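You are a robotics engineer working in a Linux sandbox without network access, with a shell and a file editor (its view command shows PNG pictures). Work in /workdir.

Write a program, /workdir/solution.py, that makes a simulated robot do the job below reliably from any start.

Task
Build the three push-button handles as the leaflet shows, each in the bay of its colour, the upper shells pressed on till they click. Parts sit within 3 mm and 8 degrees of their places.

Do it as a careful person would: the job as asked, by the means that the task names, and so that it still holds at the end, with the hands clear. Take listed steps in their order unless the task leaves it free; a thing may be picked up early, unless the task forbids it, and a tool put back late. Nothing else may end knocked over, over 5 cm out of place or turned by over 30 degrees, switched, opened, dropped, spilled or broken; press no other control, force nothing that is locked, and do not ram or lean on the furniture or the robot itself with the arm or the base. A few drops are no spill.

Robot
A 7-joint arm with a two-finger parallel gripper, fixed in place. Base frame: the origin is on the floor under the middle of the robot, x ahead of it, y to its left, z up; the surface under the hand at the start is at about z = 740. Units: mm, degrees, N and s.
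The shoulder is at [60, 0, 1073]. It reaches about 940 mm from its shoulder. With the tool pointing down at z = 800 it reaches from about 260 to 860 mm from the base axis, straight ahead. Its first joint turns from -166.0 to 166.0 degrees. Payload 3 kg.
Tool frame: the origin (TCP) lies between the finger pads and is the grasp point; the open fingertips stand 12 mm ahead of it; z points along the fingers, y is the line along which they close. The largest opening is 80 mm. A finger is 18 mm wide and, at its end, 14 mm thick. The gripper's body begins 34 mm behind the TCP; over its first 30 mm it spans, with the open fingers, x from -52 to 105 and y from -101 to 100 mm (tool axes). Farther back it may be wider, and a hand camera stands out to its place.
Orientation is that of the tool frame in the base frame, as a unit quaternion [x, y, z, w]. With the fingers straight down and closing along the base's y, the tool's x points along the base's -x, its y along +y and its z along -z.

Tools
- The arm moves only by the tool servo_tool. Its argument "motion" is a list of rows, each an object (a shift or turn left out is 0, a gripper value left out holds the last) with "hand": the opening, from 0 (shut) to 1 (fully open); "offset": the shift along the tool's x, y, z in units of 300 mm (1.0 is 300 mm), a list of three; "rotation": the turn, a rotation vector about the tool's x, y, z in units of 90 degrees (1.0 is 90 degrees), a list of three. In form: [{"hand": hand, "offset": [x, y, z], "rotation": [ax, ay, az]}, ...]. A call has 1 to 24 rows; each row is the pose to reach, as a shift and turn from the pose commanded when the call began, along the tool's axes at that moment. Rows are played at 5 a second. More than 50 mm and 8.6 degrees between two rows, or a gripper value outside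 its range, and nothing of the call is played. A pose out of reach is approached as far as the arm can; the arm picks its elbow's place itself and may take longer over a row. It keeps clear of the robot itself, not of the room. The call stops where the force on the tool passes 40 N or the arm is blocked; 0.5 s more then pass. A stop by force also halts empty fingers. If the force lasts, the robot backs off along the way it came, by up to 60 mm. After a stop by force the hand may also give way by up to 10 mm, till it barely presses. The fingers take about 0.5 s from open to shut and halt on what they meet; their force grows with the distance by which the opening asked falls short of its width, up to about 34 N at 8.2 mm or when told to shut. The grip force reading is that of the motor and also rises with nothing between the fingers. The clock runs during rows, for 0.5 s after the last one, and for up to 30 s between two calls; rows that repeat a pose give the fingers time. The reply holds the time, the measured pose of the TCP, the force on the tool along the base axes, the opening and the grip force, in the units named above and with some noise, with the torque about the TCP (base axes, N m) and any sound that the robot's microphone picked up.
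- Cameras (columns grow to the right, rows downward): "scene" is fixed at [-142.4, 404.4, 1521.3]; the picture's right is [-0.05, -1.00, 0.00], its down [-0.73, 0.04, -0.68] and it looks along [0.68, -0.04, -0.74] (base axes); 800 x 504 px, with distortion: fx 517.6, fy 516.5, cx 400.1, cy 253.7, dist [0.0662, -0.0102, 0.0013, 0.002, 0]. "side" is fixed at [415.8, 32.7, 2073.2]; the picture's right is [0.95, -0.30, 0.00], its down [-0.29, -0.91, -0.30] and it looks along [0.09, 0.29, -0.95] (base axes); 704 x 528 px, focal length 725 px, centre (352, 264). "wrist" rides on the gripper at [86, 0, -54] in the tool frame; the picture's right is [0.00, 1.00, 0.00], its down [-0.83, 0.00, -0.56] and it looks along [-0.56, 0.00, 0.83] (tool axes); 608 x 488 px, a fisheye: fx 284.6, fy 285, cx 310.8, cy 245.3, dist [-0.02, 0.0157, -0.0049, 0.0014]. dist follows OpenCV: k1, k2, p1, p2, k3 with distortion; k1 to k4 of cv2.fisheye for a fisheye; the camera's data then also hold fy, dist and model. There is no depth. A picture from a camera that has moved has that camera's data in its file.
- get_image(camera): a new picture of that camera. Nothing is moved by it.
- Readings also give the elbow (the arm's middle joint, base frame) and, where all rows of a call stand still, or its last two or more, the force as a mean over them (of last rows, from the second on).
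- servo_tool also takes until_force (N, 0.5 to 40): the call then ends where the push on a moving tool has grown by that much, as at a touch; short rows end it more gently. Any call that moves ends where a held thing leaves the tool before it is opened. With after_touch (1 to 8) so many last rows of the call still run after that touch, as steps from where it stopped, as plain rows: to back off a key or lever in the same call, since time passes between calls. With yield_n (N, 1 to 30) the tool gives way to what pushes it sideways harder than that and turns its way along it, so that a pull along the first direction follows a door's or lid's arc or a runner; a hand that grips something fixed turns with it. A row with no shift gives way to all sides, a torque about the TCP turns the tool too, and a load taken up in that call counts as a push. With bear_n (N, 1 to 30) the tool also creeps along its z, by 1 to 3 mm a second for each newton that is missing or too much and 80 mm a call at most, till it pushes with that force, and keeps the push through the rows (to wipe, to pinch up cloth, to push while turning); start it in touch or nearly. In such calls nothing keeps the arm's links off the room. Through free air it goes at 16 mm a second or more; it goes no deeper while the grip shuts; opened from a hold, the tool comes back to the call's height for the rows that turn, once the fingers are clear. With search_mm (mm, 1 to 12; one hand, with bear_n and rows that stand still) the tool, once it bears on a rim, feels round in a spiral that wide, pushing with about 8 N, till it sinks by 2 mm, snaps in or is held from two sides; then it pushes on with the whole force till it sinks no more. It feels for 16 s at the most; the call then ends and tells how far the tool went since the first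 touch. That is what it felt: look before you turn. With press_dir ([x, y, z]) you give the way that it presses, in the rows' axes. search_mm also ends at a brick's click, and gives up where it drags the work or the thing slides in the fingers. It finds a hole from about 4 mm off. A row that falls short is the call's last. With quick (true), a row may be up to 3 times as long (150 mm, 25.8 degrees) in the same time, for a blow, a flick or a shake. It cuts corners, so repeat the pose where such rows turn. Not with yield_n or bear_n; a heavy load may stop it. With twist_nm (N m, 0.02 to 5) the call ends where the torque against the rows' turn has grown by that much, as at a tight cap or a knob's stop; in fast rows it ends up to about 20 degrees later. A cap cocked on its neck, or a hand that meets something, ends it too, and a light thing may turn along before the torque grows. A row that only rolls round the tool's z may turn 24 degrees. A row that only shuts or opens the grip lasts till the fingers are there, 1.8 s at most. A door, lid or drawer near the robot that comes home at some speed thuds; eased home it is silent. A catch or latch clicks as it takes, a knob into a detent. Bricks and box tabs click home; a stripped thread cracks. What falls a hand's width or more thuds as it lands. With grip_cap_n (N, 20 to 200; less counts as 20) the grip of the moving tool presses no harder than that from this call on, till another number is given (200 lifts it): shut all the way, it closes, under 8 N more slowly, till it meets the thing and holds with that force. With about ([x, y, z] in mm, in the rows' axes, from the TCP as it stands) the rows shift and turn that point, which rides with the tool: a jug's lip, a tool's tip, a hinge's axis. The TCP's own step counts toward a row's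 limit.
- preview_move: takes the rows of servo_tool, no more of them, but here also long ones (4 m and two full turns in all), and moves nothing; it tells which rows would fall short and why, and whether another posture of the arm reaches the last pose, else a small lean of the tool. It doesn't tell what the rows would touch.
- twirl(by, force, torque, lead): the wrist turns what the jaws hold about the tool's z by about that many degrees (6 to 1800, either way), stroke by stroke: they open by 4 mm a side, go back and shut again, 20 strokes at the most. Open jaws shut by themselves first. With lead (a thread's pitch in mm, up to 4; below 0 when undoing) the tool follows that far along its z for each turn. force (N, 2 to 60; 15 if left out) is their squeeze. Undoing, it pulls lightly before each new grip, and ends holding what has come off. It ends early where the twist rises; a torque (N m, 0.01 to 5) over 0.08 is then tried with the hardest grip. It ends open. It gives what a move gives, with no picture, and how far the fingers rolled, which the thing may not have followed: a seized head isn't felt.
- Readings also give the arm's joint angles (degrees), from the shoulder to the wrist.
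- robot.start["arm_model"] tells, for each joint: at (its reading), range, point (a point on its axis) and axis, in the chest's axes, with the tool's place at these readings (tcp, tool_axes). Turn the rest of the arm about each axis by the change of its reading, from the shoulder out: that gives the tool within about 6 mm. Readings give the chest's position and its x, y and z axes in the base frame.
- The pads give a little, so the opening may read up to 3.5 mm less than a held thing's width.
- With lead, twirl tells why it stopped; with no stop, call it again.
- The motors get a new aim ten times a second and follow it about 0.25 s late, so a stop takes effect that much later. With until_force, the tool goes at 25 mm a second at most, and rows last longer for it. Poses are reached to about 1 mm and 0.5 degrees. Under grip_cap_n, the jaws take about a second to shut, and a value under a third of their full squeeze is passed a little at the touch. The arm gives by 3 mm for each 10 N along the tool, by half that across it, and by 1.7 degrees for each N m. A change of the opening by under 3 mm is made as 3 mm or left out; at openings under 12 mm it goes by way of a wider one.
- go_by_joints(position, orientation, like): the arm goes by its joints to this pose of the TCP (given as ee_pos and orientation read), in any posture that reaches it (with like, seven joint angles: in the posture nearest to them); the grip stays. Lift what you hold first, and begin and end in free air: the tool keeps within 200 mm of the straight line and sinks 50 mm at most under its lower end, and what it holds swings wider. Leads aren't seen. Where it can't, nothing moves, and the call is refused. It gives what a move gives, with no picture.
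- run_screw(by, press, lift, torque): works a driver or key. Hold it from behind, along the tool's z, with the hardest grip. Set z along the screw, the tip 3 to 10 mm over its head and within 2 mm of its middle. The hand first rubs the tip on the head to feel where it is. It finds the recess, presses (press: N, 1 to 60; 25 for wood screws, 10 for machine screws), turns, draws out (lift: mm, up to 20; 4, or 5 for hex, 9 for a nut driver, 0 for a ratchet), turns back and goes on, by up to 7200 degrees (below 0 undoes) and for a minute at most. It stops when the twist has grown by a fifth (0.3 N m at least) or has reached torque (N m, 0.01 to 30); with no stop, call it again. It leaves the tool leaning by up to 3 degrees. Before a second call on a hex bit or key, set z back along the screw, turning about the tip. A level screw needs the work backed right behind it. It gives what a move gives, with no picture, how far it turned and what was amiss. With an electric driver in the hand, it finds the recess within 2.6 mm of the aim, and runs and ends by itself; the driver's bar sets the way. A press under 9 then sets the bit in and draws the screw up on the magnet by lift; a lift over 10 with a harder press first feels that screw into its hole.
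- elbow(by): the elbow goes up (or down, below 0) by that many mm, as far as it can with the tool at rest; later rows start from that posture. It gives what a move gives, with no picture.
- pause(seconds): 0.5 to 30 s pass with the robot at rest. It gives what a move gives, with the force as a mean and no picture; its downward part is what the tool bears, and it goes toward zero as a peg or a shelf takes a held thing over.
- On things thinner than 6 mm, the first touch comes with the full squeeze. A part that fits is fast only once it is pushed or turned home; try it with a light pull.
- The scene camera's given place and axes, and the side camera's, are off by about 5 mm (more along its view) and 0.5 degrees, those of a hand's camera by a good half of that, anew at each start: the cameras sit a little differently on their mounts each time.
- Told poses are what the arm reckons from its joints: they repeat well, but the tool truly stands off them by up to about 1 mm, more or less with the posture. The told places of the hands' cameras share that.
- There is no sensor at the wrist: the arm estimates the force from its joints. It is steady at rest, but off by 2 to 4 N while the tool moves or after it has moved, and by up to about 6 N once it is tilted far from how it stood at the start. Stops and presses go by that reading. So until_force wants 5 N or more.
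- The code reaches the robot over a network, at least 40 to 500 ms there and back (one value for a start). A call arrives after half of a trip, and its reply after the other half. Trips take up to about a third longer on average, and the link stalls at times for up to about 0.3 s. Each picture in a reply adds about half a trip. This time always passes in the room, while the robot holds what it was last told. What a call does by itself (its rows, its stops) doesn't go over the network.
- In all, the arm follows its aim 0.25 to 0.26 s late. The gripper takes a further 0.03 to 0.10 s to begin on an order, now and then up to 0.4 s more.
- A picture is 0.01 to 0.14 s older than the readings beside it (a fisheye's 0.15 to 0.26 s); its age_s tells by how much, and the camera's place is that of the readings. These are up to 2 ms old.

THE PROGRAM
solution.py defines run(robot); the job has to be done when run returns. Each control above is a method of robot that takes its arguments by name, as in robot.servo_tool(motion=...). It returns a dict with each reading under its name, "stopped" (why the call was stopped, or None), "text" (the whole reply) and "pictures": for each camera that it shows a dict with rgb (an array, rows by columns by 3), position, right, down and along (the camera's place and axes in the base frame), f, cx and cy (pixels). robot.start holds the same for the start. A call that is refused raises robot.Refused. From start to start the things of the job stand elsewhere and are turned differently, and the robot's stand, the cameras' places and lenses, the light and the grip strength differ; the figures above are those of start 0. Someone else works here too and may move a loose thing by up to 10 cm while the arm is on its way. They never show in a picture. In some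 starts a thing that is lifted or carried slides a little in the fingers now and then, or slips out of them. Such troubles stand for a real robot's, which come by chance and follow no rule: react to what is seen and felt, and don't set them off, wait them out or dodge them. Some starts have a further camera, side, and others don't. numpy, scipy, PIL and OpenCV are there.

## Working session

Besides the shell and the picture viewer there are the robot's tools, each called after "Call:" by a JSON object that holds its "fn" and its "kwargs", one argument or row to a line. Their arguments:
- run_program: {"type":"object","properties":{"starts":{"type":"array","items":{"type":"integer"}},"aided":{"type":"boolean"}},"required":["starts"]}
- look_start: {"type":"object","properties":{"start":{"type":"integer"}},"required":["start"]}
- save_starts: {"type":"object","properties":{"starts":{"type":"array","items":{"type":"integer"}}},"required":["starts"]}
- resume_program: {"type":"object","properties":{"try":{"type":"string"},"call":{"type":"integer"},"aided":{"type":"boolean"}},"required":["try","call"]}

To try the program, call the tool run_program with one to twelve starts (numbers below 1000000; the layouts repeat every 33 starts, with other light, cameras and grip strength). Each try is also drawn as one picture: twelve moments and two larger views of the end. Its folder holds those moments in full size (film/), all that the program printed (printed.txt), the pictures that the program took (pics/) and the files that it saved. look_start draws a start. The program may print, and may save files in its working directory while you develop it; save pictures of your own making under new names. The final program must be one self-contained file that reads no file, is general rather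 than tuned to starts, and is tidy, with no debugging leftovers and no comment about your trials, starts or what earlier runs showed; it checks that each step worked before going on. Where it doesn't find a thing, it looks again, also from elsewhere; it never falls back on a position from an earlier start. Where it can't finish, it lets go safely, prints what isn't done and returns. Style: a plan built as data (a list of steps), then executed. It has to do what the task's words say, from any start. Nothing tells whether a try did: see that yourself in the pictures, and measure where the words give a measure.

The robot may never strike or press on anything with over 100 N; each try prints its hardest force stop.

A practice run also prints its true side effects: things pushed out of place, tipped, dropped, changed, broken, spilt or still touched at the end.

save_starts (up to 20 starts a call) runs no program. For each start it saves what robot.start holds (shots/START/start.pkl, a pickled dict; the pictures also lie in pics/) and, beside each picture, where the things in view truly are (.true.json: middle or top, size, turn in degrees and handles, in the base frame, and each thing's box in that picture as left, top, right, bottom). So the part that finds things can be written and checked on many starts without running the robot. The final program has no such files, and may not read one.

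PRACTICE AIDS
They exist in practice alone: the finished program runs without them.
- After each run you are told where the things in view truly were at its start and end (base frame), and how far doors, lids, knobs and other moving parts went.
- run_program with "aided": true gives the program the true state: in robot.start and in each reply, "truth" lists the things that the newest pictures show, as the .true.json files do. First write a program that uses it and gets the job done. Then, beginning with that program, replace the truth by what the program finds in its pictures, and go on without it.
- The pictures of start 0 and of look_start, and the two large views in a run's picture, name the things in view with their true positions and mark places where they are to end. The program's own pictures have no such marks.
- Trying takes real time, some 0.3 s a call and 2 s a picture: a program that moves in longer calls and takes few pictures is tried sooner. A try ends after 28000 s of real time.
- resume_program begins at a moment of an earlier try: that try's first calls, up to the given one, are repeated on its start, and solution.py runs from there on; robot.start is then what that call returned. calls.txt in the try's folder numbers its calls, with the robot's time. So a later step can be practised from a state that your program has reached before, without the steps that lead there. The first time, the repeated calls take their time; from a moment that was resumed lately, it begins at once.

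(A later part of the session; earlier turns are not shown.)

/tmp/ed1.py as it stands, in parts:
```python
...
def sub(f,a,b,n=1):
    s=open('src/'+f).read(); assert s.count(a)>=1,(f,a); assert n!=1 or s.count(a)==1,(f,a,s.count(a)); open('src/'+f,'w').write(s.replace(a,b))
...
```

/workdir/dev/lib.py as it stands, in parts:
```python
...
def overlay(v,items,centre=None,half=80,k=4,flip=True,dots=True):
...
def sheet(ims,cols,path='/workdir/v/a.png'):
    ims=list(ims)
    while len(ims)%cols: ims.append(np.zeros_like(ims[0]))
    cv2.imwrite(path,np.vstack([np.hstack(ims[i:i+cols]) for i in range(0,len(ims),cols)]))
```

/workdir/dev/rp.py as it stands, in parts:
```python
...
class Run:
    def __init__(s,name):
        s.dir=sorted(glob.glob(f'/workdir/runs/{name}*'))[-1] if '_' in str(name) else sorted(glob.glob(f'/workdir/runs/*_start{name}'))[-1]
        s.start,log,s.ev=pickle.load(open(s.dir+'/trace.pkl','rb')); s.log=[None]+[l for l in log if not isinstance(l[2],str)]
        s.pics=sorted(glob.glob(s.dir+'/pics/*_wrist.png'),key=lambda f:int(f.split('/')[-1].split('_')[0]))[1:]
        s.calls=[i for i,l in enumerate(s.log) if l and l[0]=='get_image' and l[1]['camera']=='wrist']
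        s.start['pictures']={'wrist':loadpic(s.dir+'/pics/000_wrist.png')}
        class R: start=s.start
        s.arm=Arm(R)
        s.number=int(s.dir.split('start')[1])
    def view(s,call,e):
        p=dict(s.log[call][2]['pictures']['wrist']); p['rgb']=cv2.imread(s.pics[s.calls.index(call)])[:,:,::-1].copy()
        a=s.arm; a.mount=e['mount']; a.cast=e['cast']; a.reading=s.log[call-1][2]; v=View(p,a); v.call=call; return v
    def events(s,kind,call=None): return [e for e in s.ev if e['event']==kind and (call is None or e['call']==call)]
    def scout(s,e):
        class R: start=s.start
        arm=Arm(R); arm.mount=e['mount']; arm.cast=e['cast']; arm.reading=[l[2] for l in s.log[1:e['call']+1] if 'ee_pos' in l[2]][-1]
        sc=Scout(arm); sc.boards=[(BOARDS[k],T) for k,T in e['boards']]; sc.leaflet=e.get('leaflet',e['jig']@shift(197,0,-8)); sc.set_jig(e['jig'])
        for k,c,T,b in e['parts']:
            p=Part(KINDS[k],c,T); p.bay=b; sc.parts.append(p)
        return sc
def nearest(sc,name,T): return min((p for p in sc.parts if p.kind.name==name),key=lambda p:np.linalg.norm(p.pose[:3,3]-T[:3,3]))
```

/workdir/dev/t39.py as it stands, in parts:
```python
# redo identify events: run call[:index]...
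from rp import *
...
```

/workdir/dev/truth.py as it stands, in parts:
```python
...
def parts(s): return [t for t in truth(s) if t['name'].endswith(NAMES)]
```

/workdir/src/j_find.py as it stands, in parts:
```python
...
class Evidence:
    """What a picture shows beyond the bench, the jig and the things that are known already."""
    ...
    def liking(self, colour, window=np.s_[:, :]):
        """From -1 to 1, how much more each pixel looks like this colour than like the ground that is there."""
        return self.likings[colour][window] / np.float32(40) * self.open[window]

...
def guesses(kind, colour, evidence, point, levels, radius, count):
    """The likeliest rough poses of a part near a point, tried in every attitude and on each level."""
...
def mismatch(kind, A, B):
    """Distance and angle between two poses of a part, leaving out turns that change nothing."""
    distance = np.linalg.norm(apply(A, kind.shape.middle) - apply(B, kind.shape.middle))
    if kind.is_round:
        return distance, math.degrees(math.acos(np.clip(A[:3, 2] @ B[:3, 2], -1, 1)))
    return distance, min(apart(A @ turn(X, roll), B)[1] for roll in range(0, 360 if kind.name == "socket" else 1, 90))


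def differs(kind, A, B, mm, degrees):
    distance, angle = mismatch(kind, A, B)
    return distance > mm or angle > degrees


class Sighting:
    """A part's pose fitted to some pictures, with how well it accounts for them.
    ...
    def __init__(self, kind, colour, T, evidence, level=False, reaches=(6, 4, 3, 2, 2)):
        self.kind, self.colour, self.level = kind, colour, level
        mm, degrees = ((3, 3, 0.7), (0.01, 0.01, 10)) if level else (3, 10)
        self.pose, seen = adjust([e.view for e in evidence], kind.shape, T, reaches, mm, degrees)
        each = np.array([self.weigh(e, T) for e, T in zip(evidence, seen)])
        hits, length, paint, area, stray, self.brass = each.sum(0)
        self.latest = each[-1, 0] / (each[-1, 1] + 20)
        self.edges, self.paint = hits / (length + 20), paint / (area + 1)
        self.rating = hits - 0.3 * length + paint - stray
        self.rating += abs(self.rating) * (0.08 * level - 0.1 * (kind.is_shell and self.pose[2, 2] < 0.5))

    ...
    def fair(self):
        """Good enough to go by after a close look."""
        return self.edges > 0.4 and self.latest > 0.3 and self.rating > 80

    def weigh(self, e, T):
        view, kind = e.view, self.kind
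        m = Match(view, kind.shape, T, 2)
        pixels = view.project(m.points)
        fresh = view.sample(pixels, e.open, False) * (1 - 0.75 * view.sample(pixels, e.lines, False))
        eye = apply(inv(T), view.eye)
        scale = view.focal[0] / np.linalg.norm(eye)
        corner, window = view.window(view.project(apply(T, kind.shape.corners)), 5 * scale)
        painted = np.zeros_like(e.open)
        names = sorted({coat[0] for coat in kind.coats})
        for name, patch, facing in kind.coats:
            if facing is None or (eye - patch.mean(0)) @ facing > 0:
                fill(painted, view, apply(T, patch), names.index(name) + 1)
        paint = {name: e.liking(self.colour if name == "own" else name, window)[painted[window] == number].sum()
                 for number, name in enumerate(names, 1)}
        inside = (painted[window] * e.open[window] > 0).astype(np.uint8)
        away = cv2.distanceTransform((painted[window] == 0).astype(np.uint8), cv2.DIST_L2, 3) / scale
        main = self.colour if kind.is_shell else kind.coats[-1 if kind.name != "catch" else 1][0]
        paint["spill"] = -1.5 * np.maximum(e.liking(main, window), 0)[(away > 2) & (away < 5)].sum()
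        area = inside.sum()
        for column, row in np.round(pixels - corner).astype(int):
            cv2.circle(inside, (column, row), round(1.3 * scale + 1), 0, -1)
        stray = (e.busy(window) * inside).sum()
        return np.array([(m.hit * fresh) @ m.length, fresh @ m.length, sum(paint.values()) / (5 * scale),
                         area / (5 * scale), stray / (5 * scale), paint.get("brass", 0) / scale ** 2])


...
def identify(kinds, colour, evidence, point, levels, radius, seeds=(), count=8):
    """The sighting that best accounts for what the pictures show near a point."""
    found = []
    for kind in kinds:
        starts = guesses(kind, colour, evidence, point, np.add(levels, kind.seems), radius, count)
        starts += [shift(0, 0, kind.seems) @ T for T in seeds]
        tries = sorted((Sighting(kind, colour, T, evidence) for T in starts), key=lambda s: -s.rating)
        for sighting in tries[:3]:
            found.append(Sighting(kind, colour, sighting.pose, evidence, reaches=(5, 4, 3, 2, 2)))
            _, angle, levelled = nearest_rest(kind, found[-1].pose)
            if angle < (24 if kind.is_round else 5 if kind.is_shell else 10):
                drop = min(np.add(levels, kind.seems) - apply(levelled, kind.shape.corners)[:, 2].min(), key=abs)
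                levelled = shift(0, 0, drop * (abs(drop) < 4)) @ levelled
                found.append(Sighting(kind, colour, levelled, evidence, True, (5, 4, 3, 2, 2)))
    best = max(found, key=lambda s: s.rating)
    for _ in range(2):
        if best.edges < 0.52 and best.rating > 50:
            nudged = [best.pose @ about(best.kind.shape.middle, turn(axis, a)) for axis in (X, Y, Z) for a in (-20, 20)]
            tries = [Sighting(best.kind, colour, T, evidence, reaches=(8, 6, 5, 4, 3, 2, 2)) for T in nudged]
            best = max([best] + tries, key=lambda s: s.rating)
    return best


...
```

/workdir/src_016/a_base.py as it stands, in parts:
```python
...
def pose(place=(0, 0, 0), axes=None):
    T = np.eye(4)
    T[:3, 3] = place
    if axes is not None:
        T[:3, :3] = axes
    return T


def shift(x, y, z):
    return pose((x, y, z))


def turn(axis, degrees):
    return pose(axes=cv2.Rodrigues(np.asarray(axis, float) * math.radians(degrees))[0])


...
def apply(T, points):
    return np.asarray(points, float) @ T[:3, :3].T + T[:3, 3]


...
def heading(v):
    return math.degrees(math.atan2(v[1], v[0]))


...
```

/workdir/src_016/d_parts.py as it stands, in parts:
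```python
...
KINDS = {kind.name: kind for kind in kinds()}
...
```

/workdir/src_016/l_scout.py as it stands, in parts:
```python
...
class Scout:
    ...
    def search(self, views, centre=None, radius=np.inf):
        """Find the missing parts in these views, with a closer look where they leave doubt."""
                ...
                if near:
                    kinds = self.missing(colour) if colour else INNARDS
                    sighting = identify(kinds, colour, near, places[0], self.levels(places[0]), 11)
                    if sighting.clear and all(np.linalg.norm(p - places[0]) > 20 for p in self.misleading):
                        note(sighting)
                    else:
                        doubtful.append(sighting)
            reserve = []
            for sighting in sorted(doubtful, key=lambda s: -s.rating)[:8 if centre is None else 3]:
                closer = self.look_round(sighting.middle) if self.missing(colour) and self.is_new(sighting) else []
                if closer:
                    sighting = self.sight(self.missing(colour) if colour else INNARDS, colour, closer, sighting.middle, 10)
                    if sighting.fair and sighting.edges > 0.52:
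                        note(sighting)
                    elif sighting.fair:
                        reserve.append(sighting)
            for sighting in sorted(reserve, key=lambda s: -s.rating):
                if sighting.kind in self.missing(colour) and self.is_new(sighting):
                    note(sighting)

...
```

```bash
cd /workdir/dev; export OMP_NUM_THREADS=1 OPENBLAS_NUM_THREADS=1; cat t39.py; cat > t45.py <<'EOF'
from rp import *
r=Run('017_start1'); e=r.events('identify',511)[0]; sc=r.scout(e); ims=[]
for c in (505,511,496,501):
    v=r.view(c,e); T=e['found'][1]; ims.append(overlay(v,[(KINDS['button'].shape,T)],half=60,k=3))
for c in (505,511,496,501):
    v=r.view(c,e); E=Evidence(v,sc,[p for p in sc.parts if np.linalg.norm(p.middle-e['point'])>5]); v.image=np.repeat((127+120*E.liking('dark'))[...,None],3,2).astype(np.uint8); ims.append(overlay(v,[(KINDS['button'].shape,T)],half=60,k=3,dots=False))
sheet(ims,4)
EOF
python3 t45.py
```

```text
# redo identify events: run call[:index]...
from rp import *
r=Run(sys.argv[1]); ims=[]
for c in sys.argv[2:]:
    c,_,k=c.partition(':'); e=r.events('identify',int(c))[int(k or -1)]; sc=r.scout(e)
    if len(e['seeds']): sc.parts.remove(nearest(sc,e['kinds'][0],e['seeds'][0]))
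    V=[r.view(k,e) for k in e['views']]; E=[Evidence(v,sc,sc.parts) for v in V]; t=time.time()
    o=identify([KINDS[k] for k in e['kinds']],e['colour'],E,e['point'],e['levels'],e['radius'],e['seeds'])
    print(c,o.kind.name,o.middle,'r %.0f e %.2f/%.2f'%(o.rating,o.edges,o.latest),'yaw %.0f tilt %.0f'%(heading(o.pose[:3,0]),np.degrees(np.arccos(o.pose[2,2]))),e['levels'],'%.1fs'%(time.time()-t))
    ims+=[overlay(v,[(o.kind.shape,o.pose)],half=60 if not o.kind.is_shell else 120,k=2.6 if not o.kind.is_shell else 1.3) for v in V[-2:]]
sheet(ims,4)Traceback (most recent call last):
  File "/workdir/dev/t45.py", line 2, in <module>
    r=Run('017_start1'); e=r.events('identify',511)[0]; sc=r.scout(e); ims=[]
                           ~~~~~~~~~~~~~~~~~~~~~~~~^^^
IndexError: list index out of range
```

View /workdir/v/a.png

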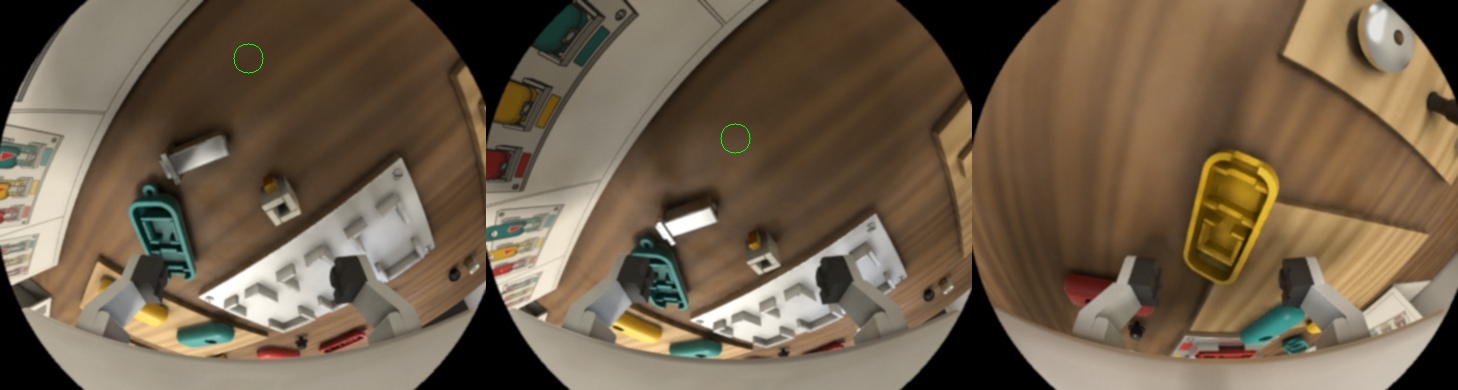

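```bash
cd /workdir/dev; export OMP_NUM_THREADS=1 OPENBLAS_NUM_THREADS=1; sed -i "s#runs/{name}\*'#runs/{name}'#" rp.py; python3 t45.py
```

```text
(no output)
```

View /workdir/v/a.png

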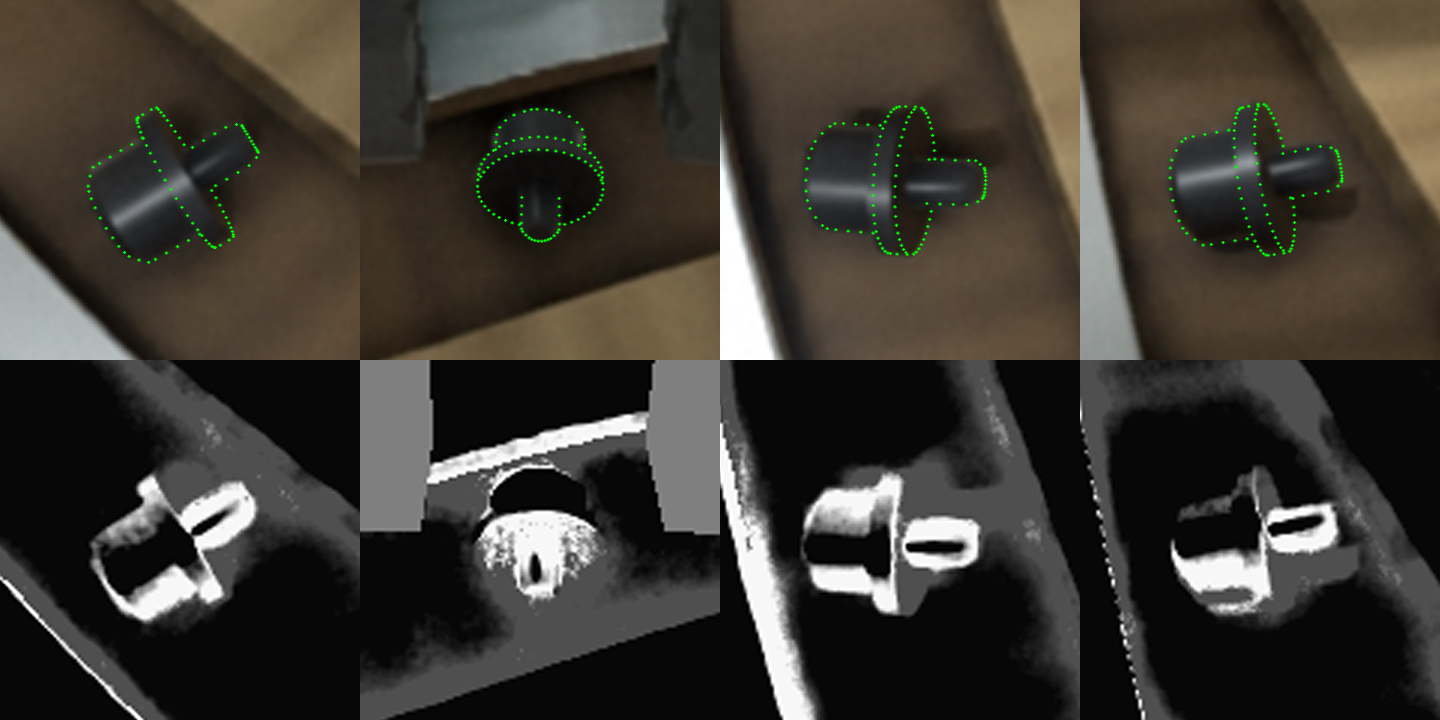

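```bash
cd /workdir/dev; export OMP_NUM_THREADS=1 OPENBLAS_NUM_THREADS=1; cat > t46.py <<'EOF'
# sightings against truth
from rp import *
import re,os
NM={'lower':'lower shell','upper':'upper shell','socket':'shaft socket','catch':'white catch','button':'push button'}
rows=[]
for d in sorted(sum([glob.glob('/workdir/runs/%s_start*'%n) for n in sys.argv[1:]],[])):
    if not os.path.exists(d+'/trace.pkl'): continue
    r=Run(d.split('/')[-1]); L=[l for l in open(d+'/trace.txt') if '] identify ' in l]
    for e,l in zip(r.events('identify'),L):
        k,T=e['found']; mid=apply(T,KINDS[k].shape.middle)
        m=re.search(r' r (\S+) e (\S+)/(\S+) p (\S+)',l); ra,ed,la,pa=map(float,m.groups())
        tr=[q for c in e['views'] for q in (r.log[c][2].get('truth') or []) if q['name'].endswith(NM[k]) and (not e['colour'] or q['name'].startswith(e['colour']))]
        dist=min([np.linalg.norm(mid-q['centre']) for q in tr],default=99)
        close=max(e['views'])>=e['call']-1 and len(e['views'])<=3 and e['radius']!=11
        rows.append((d.split('/')[-1],e['call'],k,close,len(e['seeds']),ra,ed,la,pa,dist))
print(len(rows))
for close in (True,False):
    print('close' if close else 'far')
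    for x in sorted(rows,key=lambda x:-x[6]):
        ok=(x[6]>0.4 and x[7]>0.3 and x[5]>80) if close else (x[6]>0.48 and x[5]>150)
        if x[3]==close and ((x[9]<4 and not ok and close) or (x[9]>=4 and (ok or (close and x[6]>0.36)))): print('  ',x[0],x[1],x[2],'seed',x[4],'r %.0f e %.2f/%.2f p %.2f dist %.0f'%x[5:],'ACCEPTED' if ok else '')
EOF
python3 t46.py 016 017
```

```text
1200
close
   017_start13 270 socket seed 1 r 366 e 0.75/0.00 p 0.58 dist 2 
   017_start6 1088 upper seed 1 r 1497 e 0.74/0.67 p 0.76 dist 99 ACCEPTED
   017_start26 228 socket seed 1 r 377 e 0.58/0.00 p 0.29 dist 2 
   017_start1 531 button seed 0 r 80 e 0.56/0.54 p -0.05 dist 2 
   017_start1 511 button seed 1 r 55 e 0.55/0.61 p -0.10 dist 2 
   017_start1 713 button seed 1 r 57 e 0.54/0.60 p -0.09 dist 2 
   017_start1 839 button seed 1 r 62 e 0.54/0.59 p -0.06 dist 3 
   017_start1 745 button seed 1 r 59 e 0.53/0.59 p -0.06 dist 2 
   017_start2 168 lower seed 1 r 2887 e 0.53/0.54 p 0.94 dist 6 ACCEPTED
   017_start11 993 socket seed 0 r 44 e 0.47/0.48 p -0.05 dist 2 
   016_start9 105 catch seed 0 r 8 e 0.46/0.00 p -1.01 dist 184 
   017_start13 191 lower seed 1 r 2193 e 0.43/0.34 p 0.85 dist 7 ACCEPTED
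   017_start11 787 socket seed 0 r -89 e 0.41/0.33 p -0.19 dist 63 
   017_start13 89 lower seed 0 r 2324 e 0.41/0.35 p 0.87 dist 7 ACCEPTED
   017_start11 537 socket seed 0 r -0 e 0.39/0.28 p 0.00 dist 4 
far
```

```bash
cd /workdir/dev; export OMP_NUM_THREADS=1 OPENBLAS_NUM_THREADS=1; grep "identify.*mid \[ *6[56][0-9.]* *-1[56]" ../runs/017_start11/trace.txt | cut -c1-170; cat > t45.py <<'EOF'
from rp import *
r=Run('017_start11'); ims=[]
for call in (537,993):
  e=r.events('identify',call)[-1]; sc=r.scout(e)
  for c in e['views']:
    v=r.view(c,e); T=e['found'][1]; ims.append(overlay(v,[(KINDS['socket'].shape,T)],half=75,k=2.4))
for call in (537,993):
  e=r.events('identify',call)[-1]; sc=r.scout(e); T=e['found'][1]
  for c in e['views']:
    v=r.view(c,e); E=Evidence(v,sc,sc.parts); v.image=np.repeat(np.clip(127+120*E.liking('metal'),0,255)[...,None],3,2).astype(np.uint8); ims.append(overlay(v,[(KINDS['socket'].shape,T)],half=75,k=2.4,dots=False))
sheet(ims,4)
EOF
python3 t45.py
```

```text
[75] identify POOR None socket mid [ 663.  -158.5  758.5] r -237 e 0.24/0.14 p -0.03 b 0  yaw -149.5 tilt 21.0 views [75, 72, 69, 63] (2.0s)
[75] identify POOR None socket mid [ 656.5 -161.5  761.4] r -107 e 0.30/0.30 p 0.01 b 0  yaw -147.0 tilt 14.7 views [75, 72, 63, 45] (1.6s)
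[531] identify POOR None socket mid [ 658.9 -161.4  760.8] r -52 e 0.36/0.34 p 0.00 b 0  yaw -146.0 tilt 18.7 views [528, 531, 525, 501] (3.1s)
[531] identify POOR None socket mid [ 663.2 -158.9  757.3] r -205 e 0.26/0.20 p -0.02 b 0  yaw -146.3 tilt 23.8 views [531, 528, 525, 519] (2.9s)
[531] identify POOR None socket mid [ 656.1 -162.   760.9] r -178 e 0.23/0.23 p 0.03 b 0  yaw -148.8 tilt 22.3 views [531, 528, 519, 501] (2.5s)
[537] identify POOR None socket mid [ 660.1 -161.6  759.6] r -0 e 0.39/0.28 p 0.00 b 0  yaw -144.1 tilt 25.8 views [534, 537] (1.4s)
[569] identify POOR None catch mid [ 654.3 -168.8  763.2] r -43 e 0.31/0.34 p -0.00 b -2  yaw -45.6 tilt 33.7 views [566, 569] (1.2s)
[1047] identify POOR None socket mid [ 667.9 -156.2  756.5] r -138 e 0.35/0.34 p -0.06 b 0  yaw -179.6 tilt 25.2 views [1047, 1044, 1041, 1017] (1.5s)
```

View /workdir/v/a.png

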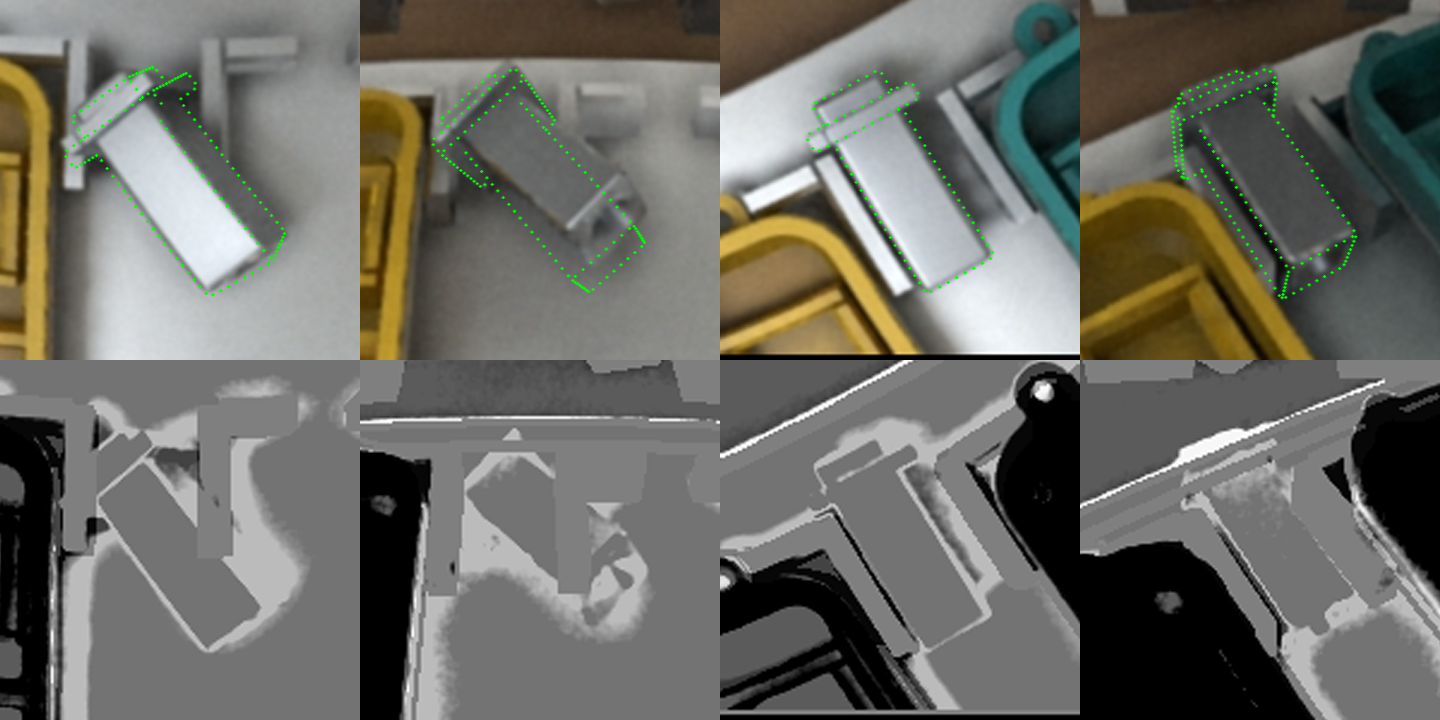

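```bash
cd /workdir/dev; export OMP_NUM_THREADS=1 OPENBLAS_NUM_THREADS=1; sed -n 3,45p ../runs/017_start11/trace.txt | grep -n "None\|search" | cut -c1-150 | tail -32; cat > t47.py <<'EOF'
from rp import *
r=Run('017_start11'); K=KINDS['socket']
print([q for q in r.log[537][2]['truth'] if 'socket' in q['name']])
for e in [e for e in r.events('identify') if np.linalg.norm(e['point'][:2]-(660,-161))<15 and e['call']<600]:
    sc=r.scout(e); E=[Evidence(r.view(c,e),sc,sc.parts) for c in e['views']]
    T=shift(660,-161,763+K.seems)@turn(Z,128+90)
    best=max((Sighting(K,None,T@turn(Y,t)@turn(X,ro),E) for t in (-8,0,8) for ro in (-15,0,15)),key=lambda s:s.rating)
    print(e['call'],e['point'],np.round(e['levels'],1),e['views'],'true seed: r %.0f e %.2f p %.2f'%(best.rating,best.edges,best.paint),best.middle,best.pose[2,:3])
    G=guesses(K,None,E,e['point'],np.add(e['levels'],K.seems),e['radius'],40)
    print('   ',[(i,np.round(mismatch(K,g,best.pose)).tolist()) for i,g in enumerate(G) if not differs(K,g,best.pose,7,30)])
EOF
python3 t47.py
```

```text
8:[75] identify CLEAR None catch mid [ 743.3 -186.9  750.3] r 1017 e 0.71/0.70 p 0.89 b 86  yaw 106.1 tilt 0.0 views [75, 63, 69, 60] (2.7s)
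9:[75] identify CLEAR None catch mid [480.8 -51.7 750.3] r 805 e 0.67/0.68 p 0.69 b 34  yaw 67.6 tilt 0.0 views [45, 48, 30, 27] (2.8s)
10:[75] identify fair None button mid [ 798.1 -383.6  751.6] r 166 e 0.48/0.37 p 0.44 b 0  yaw 172.6 tilt 137.3 views [66, 63, 60, 39] (3.5s)
11:[75] identify CLEAR None catch mid [ 622.6 -306.8  759.3] r 601 e 0.64/0.56 p 0.48 b 190  yaw 40.9 tilt 0.0 views [42, 66, 39, 45] (2.7s)
12:[75] identify CLEAR None socket mid [ 509.5 -428.2  747.3] r 657 e 0.56/0.51 p 0.59 b 0  yaw 33.7 tilt 5.9 views [39, 36, 33, 42] (2.5s)
13:[75] identify fair None button mid [557.4 -44.1 751.6] r 126 e 0.53/0.44 p 0.19 b 0  yaw -178.0 tilt 149.8 views [48, 45, 27, 30] (2.4s)
14:[75] identify CLEAR None button mid [ 682.  -463.   750.3] r 285 e 0.62/0.44 p 0.54 b 0  yaw 178.8 tilt 0.0 views [66, 39, 63, 42] (2.2s)
15:[75] identify CLEAR None socket mid [ 612.  -438.6  752.8] r 366 e 0.51/0.50 p 0.41 b 0  yaw -86.6 tilt 24.7 views [39, 42, 36, 66] (2.2s)
16:[75] identify POOR None socket mid [ 663.  -158.5  758.5] r -237 e 0.24/0.14 p -0.03 b 0  yaw -149.5 tilt 21.0 views [75, 72, 69, 63] (2.0s)
17:[75] identify POOR None socket mid [ 656.5 -161.5  761.4] r -107 e 0.30/0.30 p 0.01 b 0  yaw -147.0 tilt 14.7 views [75, 72, 63, 45] (1.6s)
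18:[75] identify POOR None button mid [758.2 -73.7 748.3] r -45 e 0.13/0.07 p -0.53 b 0  yaw 13.9 tilt 67.2 views [69, 75, 57, 60] (1.7s)
19:[75] identify POOR None socket mid [ 940.3 -497.7  756.7] r -9 e 0.27/0.27 p -0.29 b 0  yaw -8.1 tilt 50.8 views [66] (0.5s)
20:[75] identify POOR None socket mid [899.1 199.4 758.3] r -52 e 0.24/0.19 p -0.34 b 0  yaw -7.1 tilt 41.5 views [54, 60] (0.7s)
21:[75] identify POOR None socket mid [ 882.3 -514.7  753.8] r -45 e 0.14/0.12 p -0.30 b 0  yaw 147.6 tilt 34.8 views [66, 63] (0.8s)
22:[75] identify POOR None socket mid [ 890.9 -423.8  753.5] r -73 e 0.23/0.19 p -0.30 b 0  yaw -178.1 tilt 38.6 views [66, 60] (0.7s)
23:[75] identify POOR None button mid [778.  -13.2 752.9] r -113 e 0.14/0.00 p -0.77 b 0  yaw 35.6 tilt 69.3 views [69, 57, 54, 75] (1.4s)
24:[75] identify POOR None socket mid [884.2 186.5 753.6] r -58 e 0.25/0.29 p -0.31 b 0  yaw 176.8 tilt 32.0 views [54, 57] (0.8s)
25:[75] identify POOR None button mid [ 775.1 -126.6  748.6] r -50 e 0.20/0.20 p -0.60 b 0  yaw 38.4 tilt 71.8 views [72, 63, 57, 75] (1.6s)
26:[81] identify CLEAR None button mid [ 798.  -383.1  750.3] r 363 e 0.73/0.59 p 0.48 b 0  yaw -91.6 tilt 0.0 views [78, 81] (1.0s)
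27:[87] identify CLEAR None button mid [556.9 -43.9 750.3] r 362 e 0.77/0.63 p 0.41 b 0  yaw 177.9 tilt 0.0 views [84, 87] (0.9s)
28:[95] identify POOR None socket mid [765.5 -72.  759.3] r 0 e 0.00/0.00 p 0.00 b 0  yaw 17.3 tilt 89.9 views [90, 95] (0.9s)
29:[103] identify POOR None catch mid [ 777.9 -116.2  749.6] r 0 e 0.00/0.00 p 0.07 b 0  yaw 75.0 tilt 90.0 views [100, 103] (1.4s)
30:[111] identify POOR None socket mid [903.5 190.8 757.3] r -200 e 0.11/0.11 p -0.30 b 0  yaw 172.6 tilt 90.0 views [108, 111] (1.4s)
31:[117] identify POOR None socket mid [892.6 193.1 757.2] r -235 e 0.11/0.10 p -0.30 b 0  yaw -0.7 tilt 90.0 views [114, 117] (1.7s)
32:[117] search known 14 missing [(None, 'socket')] (71.5s)
[{'name': 'metal shaft socket', 'centre': [509.0, -428.0, 748.0], 'size': [18.0, 36.0, 18.0], 'yaw': -56.0, 'tilt': 6, 'foot_top_z': [737.0, 759.0]}, {'name': 'metal shaft socket', 'centre': [660.0, -161.0, 763.0], 'size': [18.0, 36.0, 18.0], 'yaw': 131.0, 'tilt': 26, 'foot_top_z': [748.0, 779.0]}, {'name': 'metal shaft socket', 'centre': [612.0, -438.0, 753.0], 'size': [18.0, 36.0, 18.0], 'yaw': -176.0, 'tilt': 24, 'foot_top_z': [737.0, 768.0]}]
531 [ 654.11 -150.01  758.08] [748.1 758.3] [528, 531, 525, 501] true seed: r 80 e 0.46 p -0.03 [ 660.53 -161.48  762.06] [0.22 0.37 0.91]
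    [(0, [2.0, 28.0]), (1, [3.0, 30.0]), (4, [5.0, 22.0]), (15, [6.0, 26.0]), (28, [5.0, 30.0])]
537 [ 658.88 -161.39  760.82] [748.1 757. ] [534, 537] true seed: r 17 e 0.40 p 0.02 [ 660.03 -161.58  763.23] [0.17 0.38 0.91]
    [(0, [6.0, 16.0]), (1, [6.0, 24.0]), (6, [3.0, 16.0])]
569 [ 656.06 -162.05  760.9 ] [748.1] [566, 569] true seed: r 70 e 0.46 p 0.00 [ 660.37 -161.68  762.75] [0.21 0.37 0.91]
    [(0, [6.0, 24.0]), (1, [6.0, 18.0])]
```

```bash
cd /workdir && cat > /tmp/e1.py <<'EOF'
exec(open('/tmp/ed1.py').read())
sub('j_find.py','''        return self.edges > 0.4 and self.latest > 0.3 and self.rating > 80
''','''        return self.edges > 0.39 and self.latest > 0.28 and self.promise > 0.38
''')
sub('j_find.py','''        self.rating = hits - 0.3''','''        self.promise = self.edges + 0.5 * self.paint
        self.rating = hits - 0.3''')
sub('j_find.py','''        paint["spill"] = -1.5 * np.maximum(e.liking(main, window), 0)[(away > 2) & (away < 5)].sum()
''','''        beside = (away > 2) & (away < 5) & ((e.plate[window] == 0) | (main != "metal"))
        paint["spill"] = -1.5 * np.maximum(e.liking(main, window), 0)[beside].sum()
''')
sub('j_find.py','if best.edges < 0.52 and best.rating > 50:','if best.edges < 0.55 and best.promise > 0.2:')
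sub('l_scout.py','sorted(doubtful, key=lambda s: -s.rating)','sorted(doubtful, key=lambda s: -s.promise)')
sub('l_scout.py','sorted(reserve, key=lambda s: -s.rating)','sorted(reserve, key=lambda s: -s.promise)')
EOF
python3 /tmp/e1.py; cd dev; export OMP_NUM_THREADS=1 OPENBLAS_NUM_THREADS=1; cat > t48.py <<'EOF'
# redo the doubtful sightings and compare with the truth
from rp import *
import re,os
NM={'lower':'lower shell','upper':'upper shell','socket':'shaft socket','catch':'white catch','button':'push button'}
part=int(sys.argv[1])
for d in sorted(sum([glob.glob('/workdir/runs/%s_start*'%n) for n in sys.argv[2:]],[]))[part::2]:
    if not os.path.exists(d+'/trace.pkl'): continue
    r=Run(d.split('/')[-1]); L=[l for l in open(d+'/trace.txt') if '] identify ' in l]
    for e,l in zip(r.events('identify'),L):
        ra,ed,la,pa=map(float,re.search(r' r (\S+) e (\S+)/(\S+) p (\S+)',l).groups())
        if ed>0.55 or ed+pa/2<0.12: continue
        sc=r.scout(e)
        if len(e['seeds']): sc.parts.remove(nearest(sc,e['kinds'][0],e['seeds'][0]))
        E=[Evidence(r.view(k,e),sc,sc.parts) for k in e['views']]
        o=identify([KINDS[k] for k in e['kinds']],e['colour'],E,e['point'],e['levels'],e['radius'],e['seeds'])
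        tr=[q for c in e['views'] for q in (r.log[c][2].get('truth') or []) if q['name'].endswith(NM[o.kind.name]) and (not e['colour'] or q['name'].startswith(e['colour']))]
        q=min(tr,key=lambda q:np.linalg.norm(o.middle-q['centre']),default=dict(centre=0,yaw=0,tilt=0))
        dyaw=(heading(o.pose[:3,0])-q['yaw']-90+180)%360-180
        print(d.split('/')[-1],e['call'],'far' if e['radius']==11 else 'close',o.kind.name,'CLEAR' if o.clear else 'fair' if o.fair else 'POOR','old r %.0f e %.2f new r %.0f e %.2f/%.2f p %.2f dist %.0f tilt %.0f/%.0f dyaw %.0f'%(ra,ed,o.rating,o.edges,o.latest,o.paint,np.linalg.norm(o.middle-q['centre']),np.degrees(np.arccos(o.pose[2,2])),q.get('tilt',0),dyaw),flush=True)
EOF
(timeout 570 python3 t48.py 0 016 017 > /tmp/o0.txt 2>&1 &); timeout 570 python3 t48.py 1 016 017 > /tmp/o1.txt 2>&1; cat /tmp/o0.txt /tmp/o1.txt | wc -l; cat /tmp/o0.txt /tmp/o1.txt | grep close
```

```text
233
016_start25 108 close socket CLEAR old r 176 e 0.55 new r 205 e 0.55/0.54 p 0.13 dist 2 tilt 9/6 dyaw -0
016_start25 524 close button CLEAR old r 237 e 0.55 new r 238 e 0.55/0.61 p 0.66 dist 0 tilt 47/48 dyaw -26
016_start5 603 close upper CLEAR old r 1988 e 0.53 new r 2307 e 0.68/0.55 p 0.96 dist 1 tilt 5/0 dyaw 0
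017_start1 95 close socket CLEAR old r 388 e 0.55 new r 426 e 0.57/0.66 p 0.53 dist 4 tilt 19/21 dyaw -3
017_start1 511 close button fair old r 55 e 0.55 new r 55 e 0.55/0.61 p -0.10 dist 2 tilt 107/107 dyaw -159
017_start1 713 close button fair old r 57 e 0.54 new r 57 e 0.54/0.60 p -0.09 dist 2 tilt 107/107 dyaw -139
017_start1 745 close button fair old r 59 e 0.53 new r 59 e 0.53/0.59 p -0.06 dist 2 tilt 107/107 dyaw -167
017_start1 839 close button fair old r 62 e 0.54 new r 62 e 0.54/0.59 p -0.06 dist 3 tilt 107/107 dyaw -144
017_start1 890 close button CLEAR old r 313 e 0.55 new r 313 e 0.55/0.57 p 0.78 dist 1 tilt 47/48 dyaw -48
017_start13 81 close lower CLEAR old r 2594 e 0.55 new r 2594 e 0.55/0.49 p 0.84 dist 3 tilt 0/1 dyaw -0
017_start13 89 close lower fair old r 2324 e 0.41 new r 2324 e 0.41/0.35 p 0.87 dist 7 tilt 0/7 dyaw 1
017_start13 120 close lower CLEAR old r 2533 e 0.55 new r 2533 e 0.55/0.52 p 0.90 dist 2 tilt 0/1 dyaw -1
017_start13 191 close lower fair old r 2193 e 0.43 new r 2193 e 0.43/0.34 p 0.85 dist 7 tilt 0/7 dyaw 1
017_start2 81 close lower CLEAR old r 1755 e 0.51 new r 1755 e 0.51/0.54 p 0.91 dist 2 tilt 38/37 dyaw -0
017_start2 97 close button fair old r 133 e 0.55 new r 133 e 0.55/0.60 p 0.29 dist 1 tilt 47/47 dyaw -10
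017_start2 127 close lower POOR old r 1088 e 0.31 new r 1088 e 0.31/0.34 p 0.66 dist 15 tilt 14/0 dyaw 180
017_start2 168 close lower CLEAR old r 2887 e 0.53 new r 2887 e 0.53/0.54 p 0.94 dist 6 tilt 0/0 dyaw -180
017_start2 194 close lower POOR old r -605 e 0.15 new r -605 e 0.15/0.16 p -0.01 dist 18 tilt 90/10 dyaw -160
017_start2 313 close socket CLEAR old r 541 e 0.54 new r 541 e 0.54/0.55 p 0.73 dist 4 tilt 6/6 dyaw 0
017_start2 453 close socket CLEAR old r 528 e 0.55 new r 528 e 0.55/0.53 p 0.73 dist 4 tilt 6/6 dyaw 0
017_start2 499 close socket CLEAR old r 525 e 0.55 new r 561 e 0.59/0.44 p 0.62 dist 1 tilt 7/6 dyaw -0
017_start3 81 close upper POOR old r -498 e 0.11 new r -498 e 0.11/0.12 p 0.08 dist 30 tilt 89/0 dyaw 9
017_start3 182 close lower fair old r 1809 e 0.41 new r 1809 e 0.41/0.38 p 0.80 dist 3 tilt 9/0 dyaw -1
017_start3 567 close button CLEAR old r 358 e 0.54 new r 358 e 0.54/0.40 p 0.79 dist 1 tilt 0/0 dyaw -35
017_start6 1111 close upper POOR old r 1 e 0.11 new r 156 e 0.27/0.28 p 0.26 dist 21 tilt 62/0 dyaw -1
016_start10 91 close socket CLEAR old r 191 e 0.49 new r 231 e 0.49/0.35 p 0.17 dist 3 tilt 20/6 dyaw 0
016_start10 97 close socket CLEAR old r 199 e 0.53 new r 238 e 0.53/0.50 p 0.16 dist 2 tilt 6/6 dyaw -0
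016_start10 514 close upper POOR old r 304 e 0.18 new r 311 e 0.18/0.25 p 0.39 dist 18 tilt 139/0 dyaw -2
016_start9 93 close button CLEAR old r 224 e 0.48 new r 221 e 0.48/0.54 p 0.40 dist 1 tilt 107/107 dyaw 167
016_start9 480 close button CLEAR old r 252 e 0.54 new r 252 e 0.54/0.61 p 0.64 dist 1 tilt 47/48 dyaw 20
017_start11 244 close lower POOR old r -575 e 0.22 new r -575 e 0.22/0.39 p 0.02 dist 19 tilt 90/10 dyaw 173
017_start11 537 close socket POOR old r -0 e 0.39 new r 59 e 0.40/0.26 p 0.07 dist 3 tilt 38/26 dyaw -6
017_start11 563 close socket POOR old r -140 e 0.18 new r -126 e 0.16/0.13 p -0.01 dist 90 tilt 18/26 dyaw -42
017_start11 569 close socket CLEAR old r -43 e 0.31 new r 177 e 0.54/0.58 p 0.07 dist 1 tilt 30/26 dyaw -6
017_start11 787 close socket POOR old r -89 e 0.41 new r -83 e 0.41/0.33 p -0.17 dist 63 tilt 90/0 dyaw 147
017_start11 896 close catch POOR old r -65 e 0.29 new r -29 e 0.31/0.33 p 0.02 dist 129 tilt 3/0 dyaw 47
017_start11 987 close catch POOR old r -85 e 0.23 new r -85 e 0.23/0.27 p -0.03 dist 133 tilt 0/0 dyaw 49
017_start11 993 close socket fair old r 44 e 0.47 new r 86 e 0.54/0.49 p -0.01 dist 2 tilt 8/90 dyaw 89
017_start11 1053 close socket fair old r 93 e 0.54 new r 138 e 0.54/0.52 p 0.05 dist 1 tilt 7/90 dyaw 89
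017_start14 89 close socket CLEAR old r 128 e 0.52 new r 193 e 0.52/0.48 p 0.16 dist 3 tilt 15/6 dyaw 0
017_start14 120 close socket CLEAR old r 247 e 0.52 new r 278 e 0.52/0.46 p 0.23 dist 2 tilt 6/6 dyaw 0
017_start26 108 close socket CLEAR old r 343 e 0.54 new r 392 e 0.54/0.55 p 0.31 dist 2 tilt 41/41 dyaw -15
017_start26 112 close socket CLEAR old r 490 e 0.53 new r 547 e 0.53/0.49 p 0.34 dist 1 tilt 42/41 dyaw -15
017_start26 116 close socket fair old r 322 e 0.47 new r 372 e 0.47/0.37 p 0.34 dist 0 tilt 42/41 dyaw -15
017_start26 178 close socket CLEAR old r 313 e 0.50 new r 332 e 0.50/0.39 p 0.39 dist 1 tilt 38/41 dyaw -15
017_start26 184 close socket POOR old r 288 e 0.48 new r 194 e 0.32/0.19 p 0.38 dist 9 tilt 33/41 dyaw -17
017_start26 190 close button POOR old r 2 e 0.28 new r 2 e 0.28/0.00 p -0.31 dist 93 tilt 47/107 dyaw -23
017_start26 215 close socket CLEAR old r 402 e 0.54 new r 453 e 0.54/0.42 p 0.34 dist 1 tilt 42/41 dyaw -15
017_start26 246 close socket CLEAR old r 429 e 0.53 new r 445 e 0.53/0.49 p 0.45 dist 2 tilt 41/41 dyaw -15
017_start26 317 close socket CLEAR old r 407 e 0.51 new r 424 e 0.51/0.52 p 0.44 dist 2 tilt 42/41 dyaw -15
017_start26 323 close socket CLEAR old r 429 e 0.53 new r 445 e 0.53/0.52 p 0.44 dist 2 tilt 42/41 dyaw -15
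017_start26 330 close socket CLEAR old r 349 e 0.54 new r 398 e 0.54/0.52 p 0.31 dist 2 tilt 40/41 dyaw -15
017_start26 334 close socket CLEAR old r 512 e 0.53 new r 570 e 0.53/0.51 p 0.35 dist 1 tilt 41/41 dyaw -15
017_start26 338 close socket CLEAR old r 353 e 0.50 new r 407 e 0.50/0.38 p 0.34 dist 0 tilt 42/41 dyaw -15
017_start26 394 close lower CLEAR old r 2462 e 0.49 new r 2462 e 0.49/0.36 p 0.89 dist 2 tilt 8/0 dyaw -0
017_start8 586 close upper POOR old r -181 e 0.14 new r 36 e 0.15/0.18 p 0.31 dist 12 tilt 86/21 dyaw -12
```

```bash
cd /workdir/dev; export OMP_NUM_THREADS=1 OPENBLAS_NUM_THREADS=1; python3 t39.py 017_start13 191; cp ../v/a.png /tmp/a1.png; python3 t39.py 017_start3 182; cp ../v/a.png /tmp/a2.png;  python3 t39.py 017_start2 168 127; python3 -c "
import cv2,numpy as np
a,b,c=[cv2.imread(f) for f in ('/tmp/a1.png','/tmp/a2.png','../v/a.png')]
w=a.shape[1]//2; cv2.imwrite('../v/a.png',np.vstack([np.hstack([a[:,:w],b[:,:w]]),c]))"; grep -A12 "^\[191\] ident" ../runs/017_start13/trace.txt | cut -c1-170;  grep -A12 "^\[182\] ident" ../runs/017_start3/trace.txt | cut -c1-170
```

```text
191 lower [732.68 -70.88 745.77] r 2193 e 0.43/0.34 yaw -152 tilt 0 [np.float64(739.8356188250037)] 1.0s
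182 lower [444.78 301.07 747.87] r 1809 e 0.41/0.38 yaw -180 tilt 9 [np.float64(740.5758821597298)] 1.0s
168 lower [603.68 604.41 747.49] r 2887 e 0.53/0.54 yaw -62 tilt 0 [np.float64(740.223675798679)] 1.4s
127 lower [580.4  627.39 748.43] r 1088 e 0.31/0.34 yaw -63 tilt 14 [np.float64(740.223675798679)] 1.2s
[191] identify fair teal lower mid [732.7 -70.9 745.8] r 2193 e 0.43/0.34 p 0.85 b 0  yaw -152.1 tilt 0.0 views [187, 191] (1.9s)
[191] choose_grasp lower direct True firm True w 34 open 44 lean 0 roll 0 yaw -152 tip [-0.    0.    4.25] (0.3s)
[196] take gap 33.3 (0.1s)
[201] see_hold lower False moved [0. 0. 0.] rot [0. 0. 0.] agree 0.18 gap 33.3 (0.2s)
[207] let_go lower at [-188.27 -283.22   -8.67] yaw -29.8 tilt 0.1 F [1.4, -0.1, -0.1] (0.0s)
[208] STUCK the part would not go in
[209] ===== fit the lower in the teal bay t=349
[209] choose_grasp lower direct True firm True w 34 open 44 lean 0 roll -0 yaw -30 tip [-0.    0.    4.25] (0.6s)
[216] identify CLEAR teal lower mid [ 456.8 -360.8  746.7] r 3573 e 0.79/0.71 p 0.93 b 0  yaw -30.4 tilt 0.0 views [212, 216] (0.5s)
[216] choose_grasp lower direct True firm True w 34 open 44 lean 0 roll -0 yaw -30 tip [-0.    0.    4.25] (0.3s)
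[221] take gap 33.1 (0.1s)
[226] see_hold lower True moved [-0.29  0.22 -0.33] rot [ 0.01 -0.28 -0.07] agree 0.58 gap 33.1 (0.1s)
[226] register [ 0.43 -0.07 -0.16] yaw 0.13 (0.1s)
[182] identify fair teal lower mid [444.8 301.1 747.9] r 1809 e 0.41/0.38 p 0.80 b 0  yaw -179.6 tilt 9.1 views [178, 182] (2.0s)
[182] choose_grasp lower direct True firm True w 34 open 44 lean 9 roll 9 yaw -180 tip [-0.    0.    7.25] (0.4s)
[187] take gap 33.0 (0.1s)
[192] see_hold lower False moved [0. 0. 0.] rot [0. 0. 0.] agree 0.25 gap 33.0 (0.1s)
[197]     servo_tool stop: stopped in row 7: touch [] z 12.7 F [-0.4, 0.7, 1.3] gap 33.0
[198] let_go lower at [-173.59    1.03   -6.34] yaw -14.5 tilt 0.3 F [0.4, 0.6, 0.3] (0.0s)
[199] STUCK the part would not go in
[200] ===== fit the lower in the teal bay t=328
[200] choose_grasp lower direct True firm True w 34 open 44 lean 0 roll -0 yaw 30 tip [-0.    0.    4.25] (0.7s)
[207] identify CLEAR teal lower mid [451.2 278.5 746.8] r 3019 e 0.63/0.51 p 0.90 b 0  yaw 29.7 tilt 0.0 views [203, 207] (1.0s)
[207] choose_grasp lower direct True firm True w 34 open 44 lean 0 roll 0 yaw 30 tip [-0.    0.    4.25] (0.5s)
[212] take gap 33.0 (0.1s)
[217] see_hold lower True moved [ 0.44  0.06 -0.55] rot [ 0.4  -0.37 -0.12] agree 0.51 gap 33.0 (0.1s)
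```

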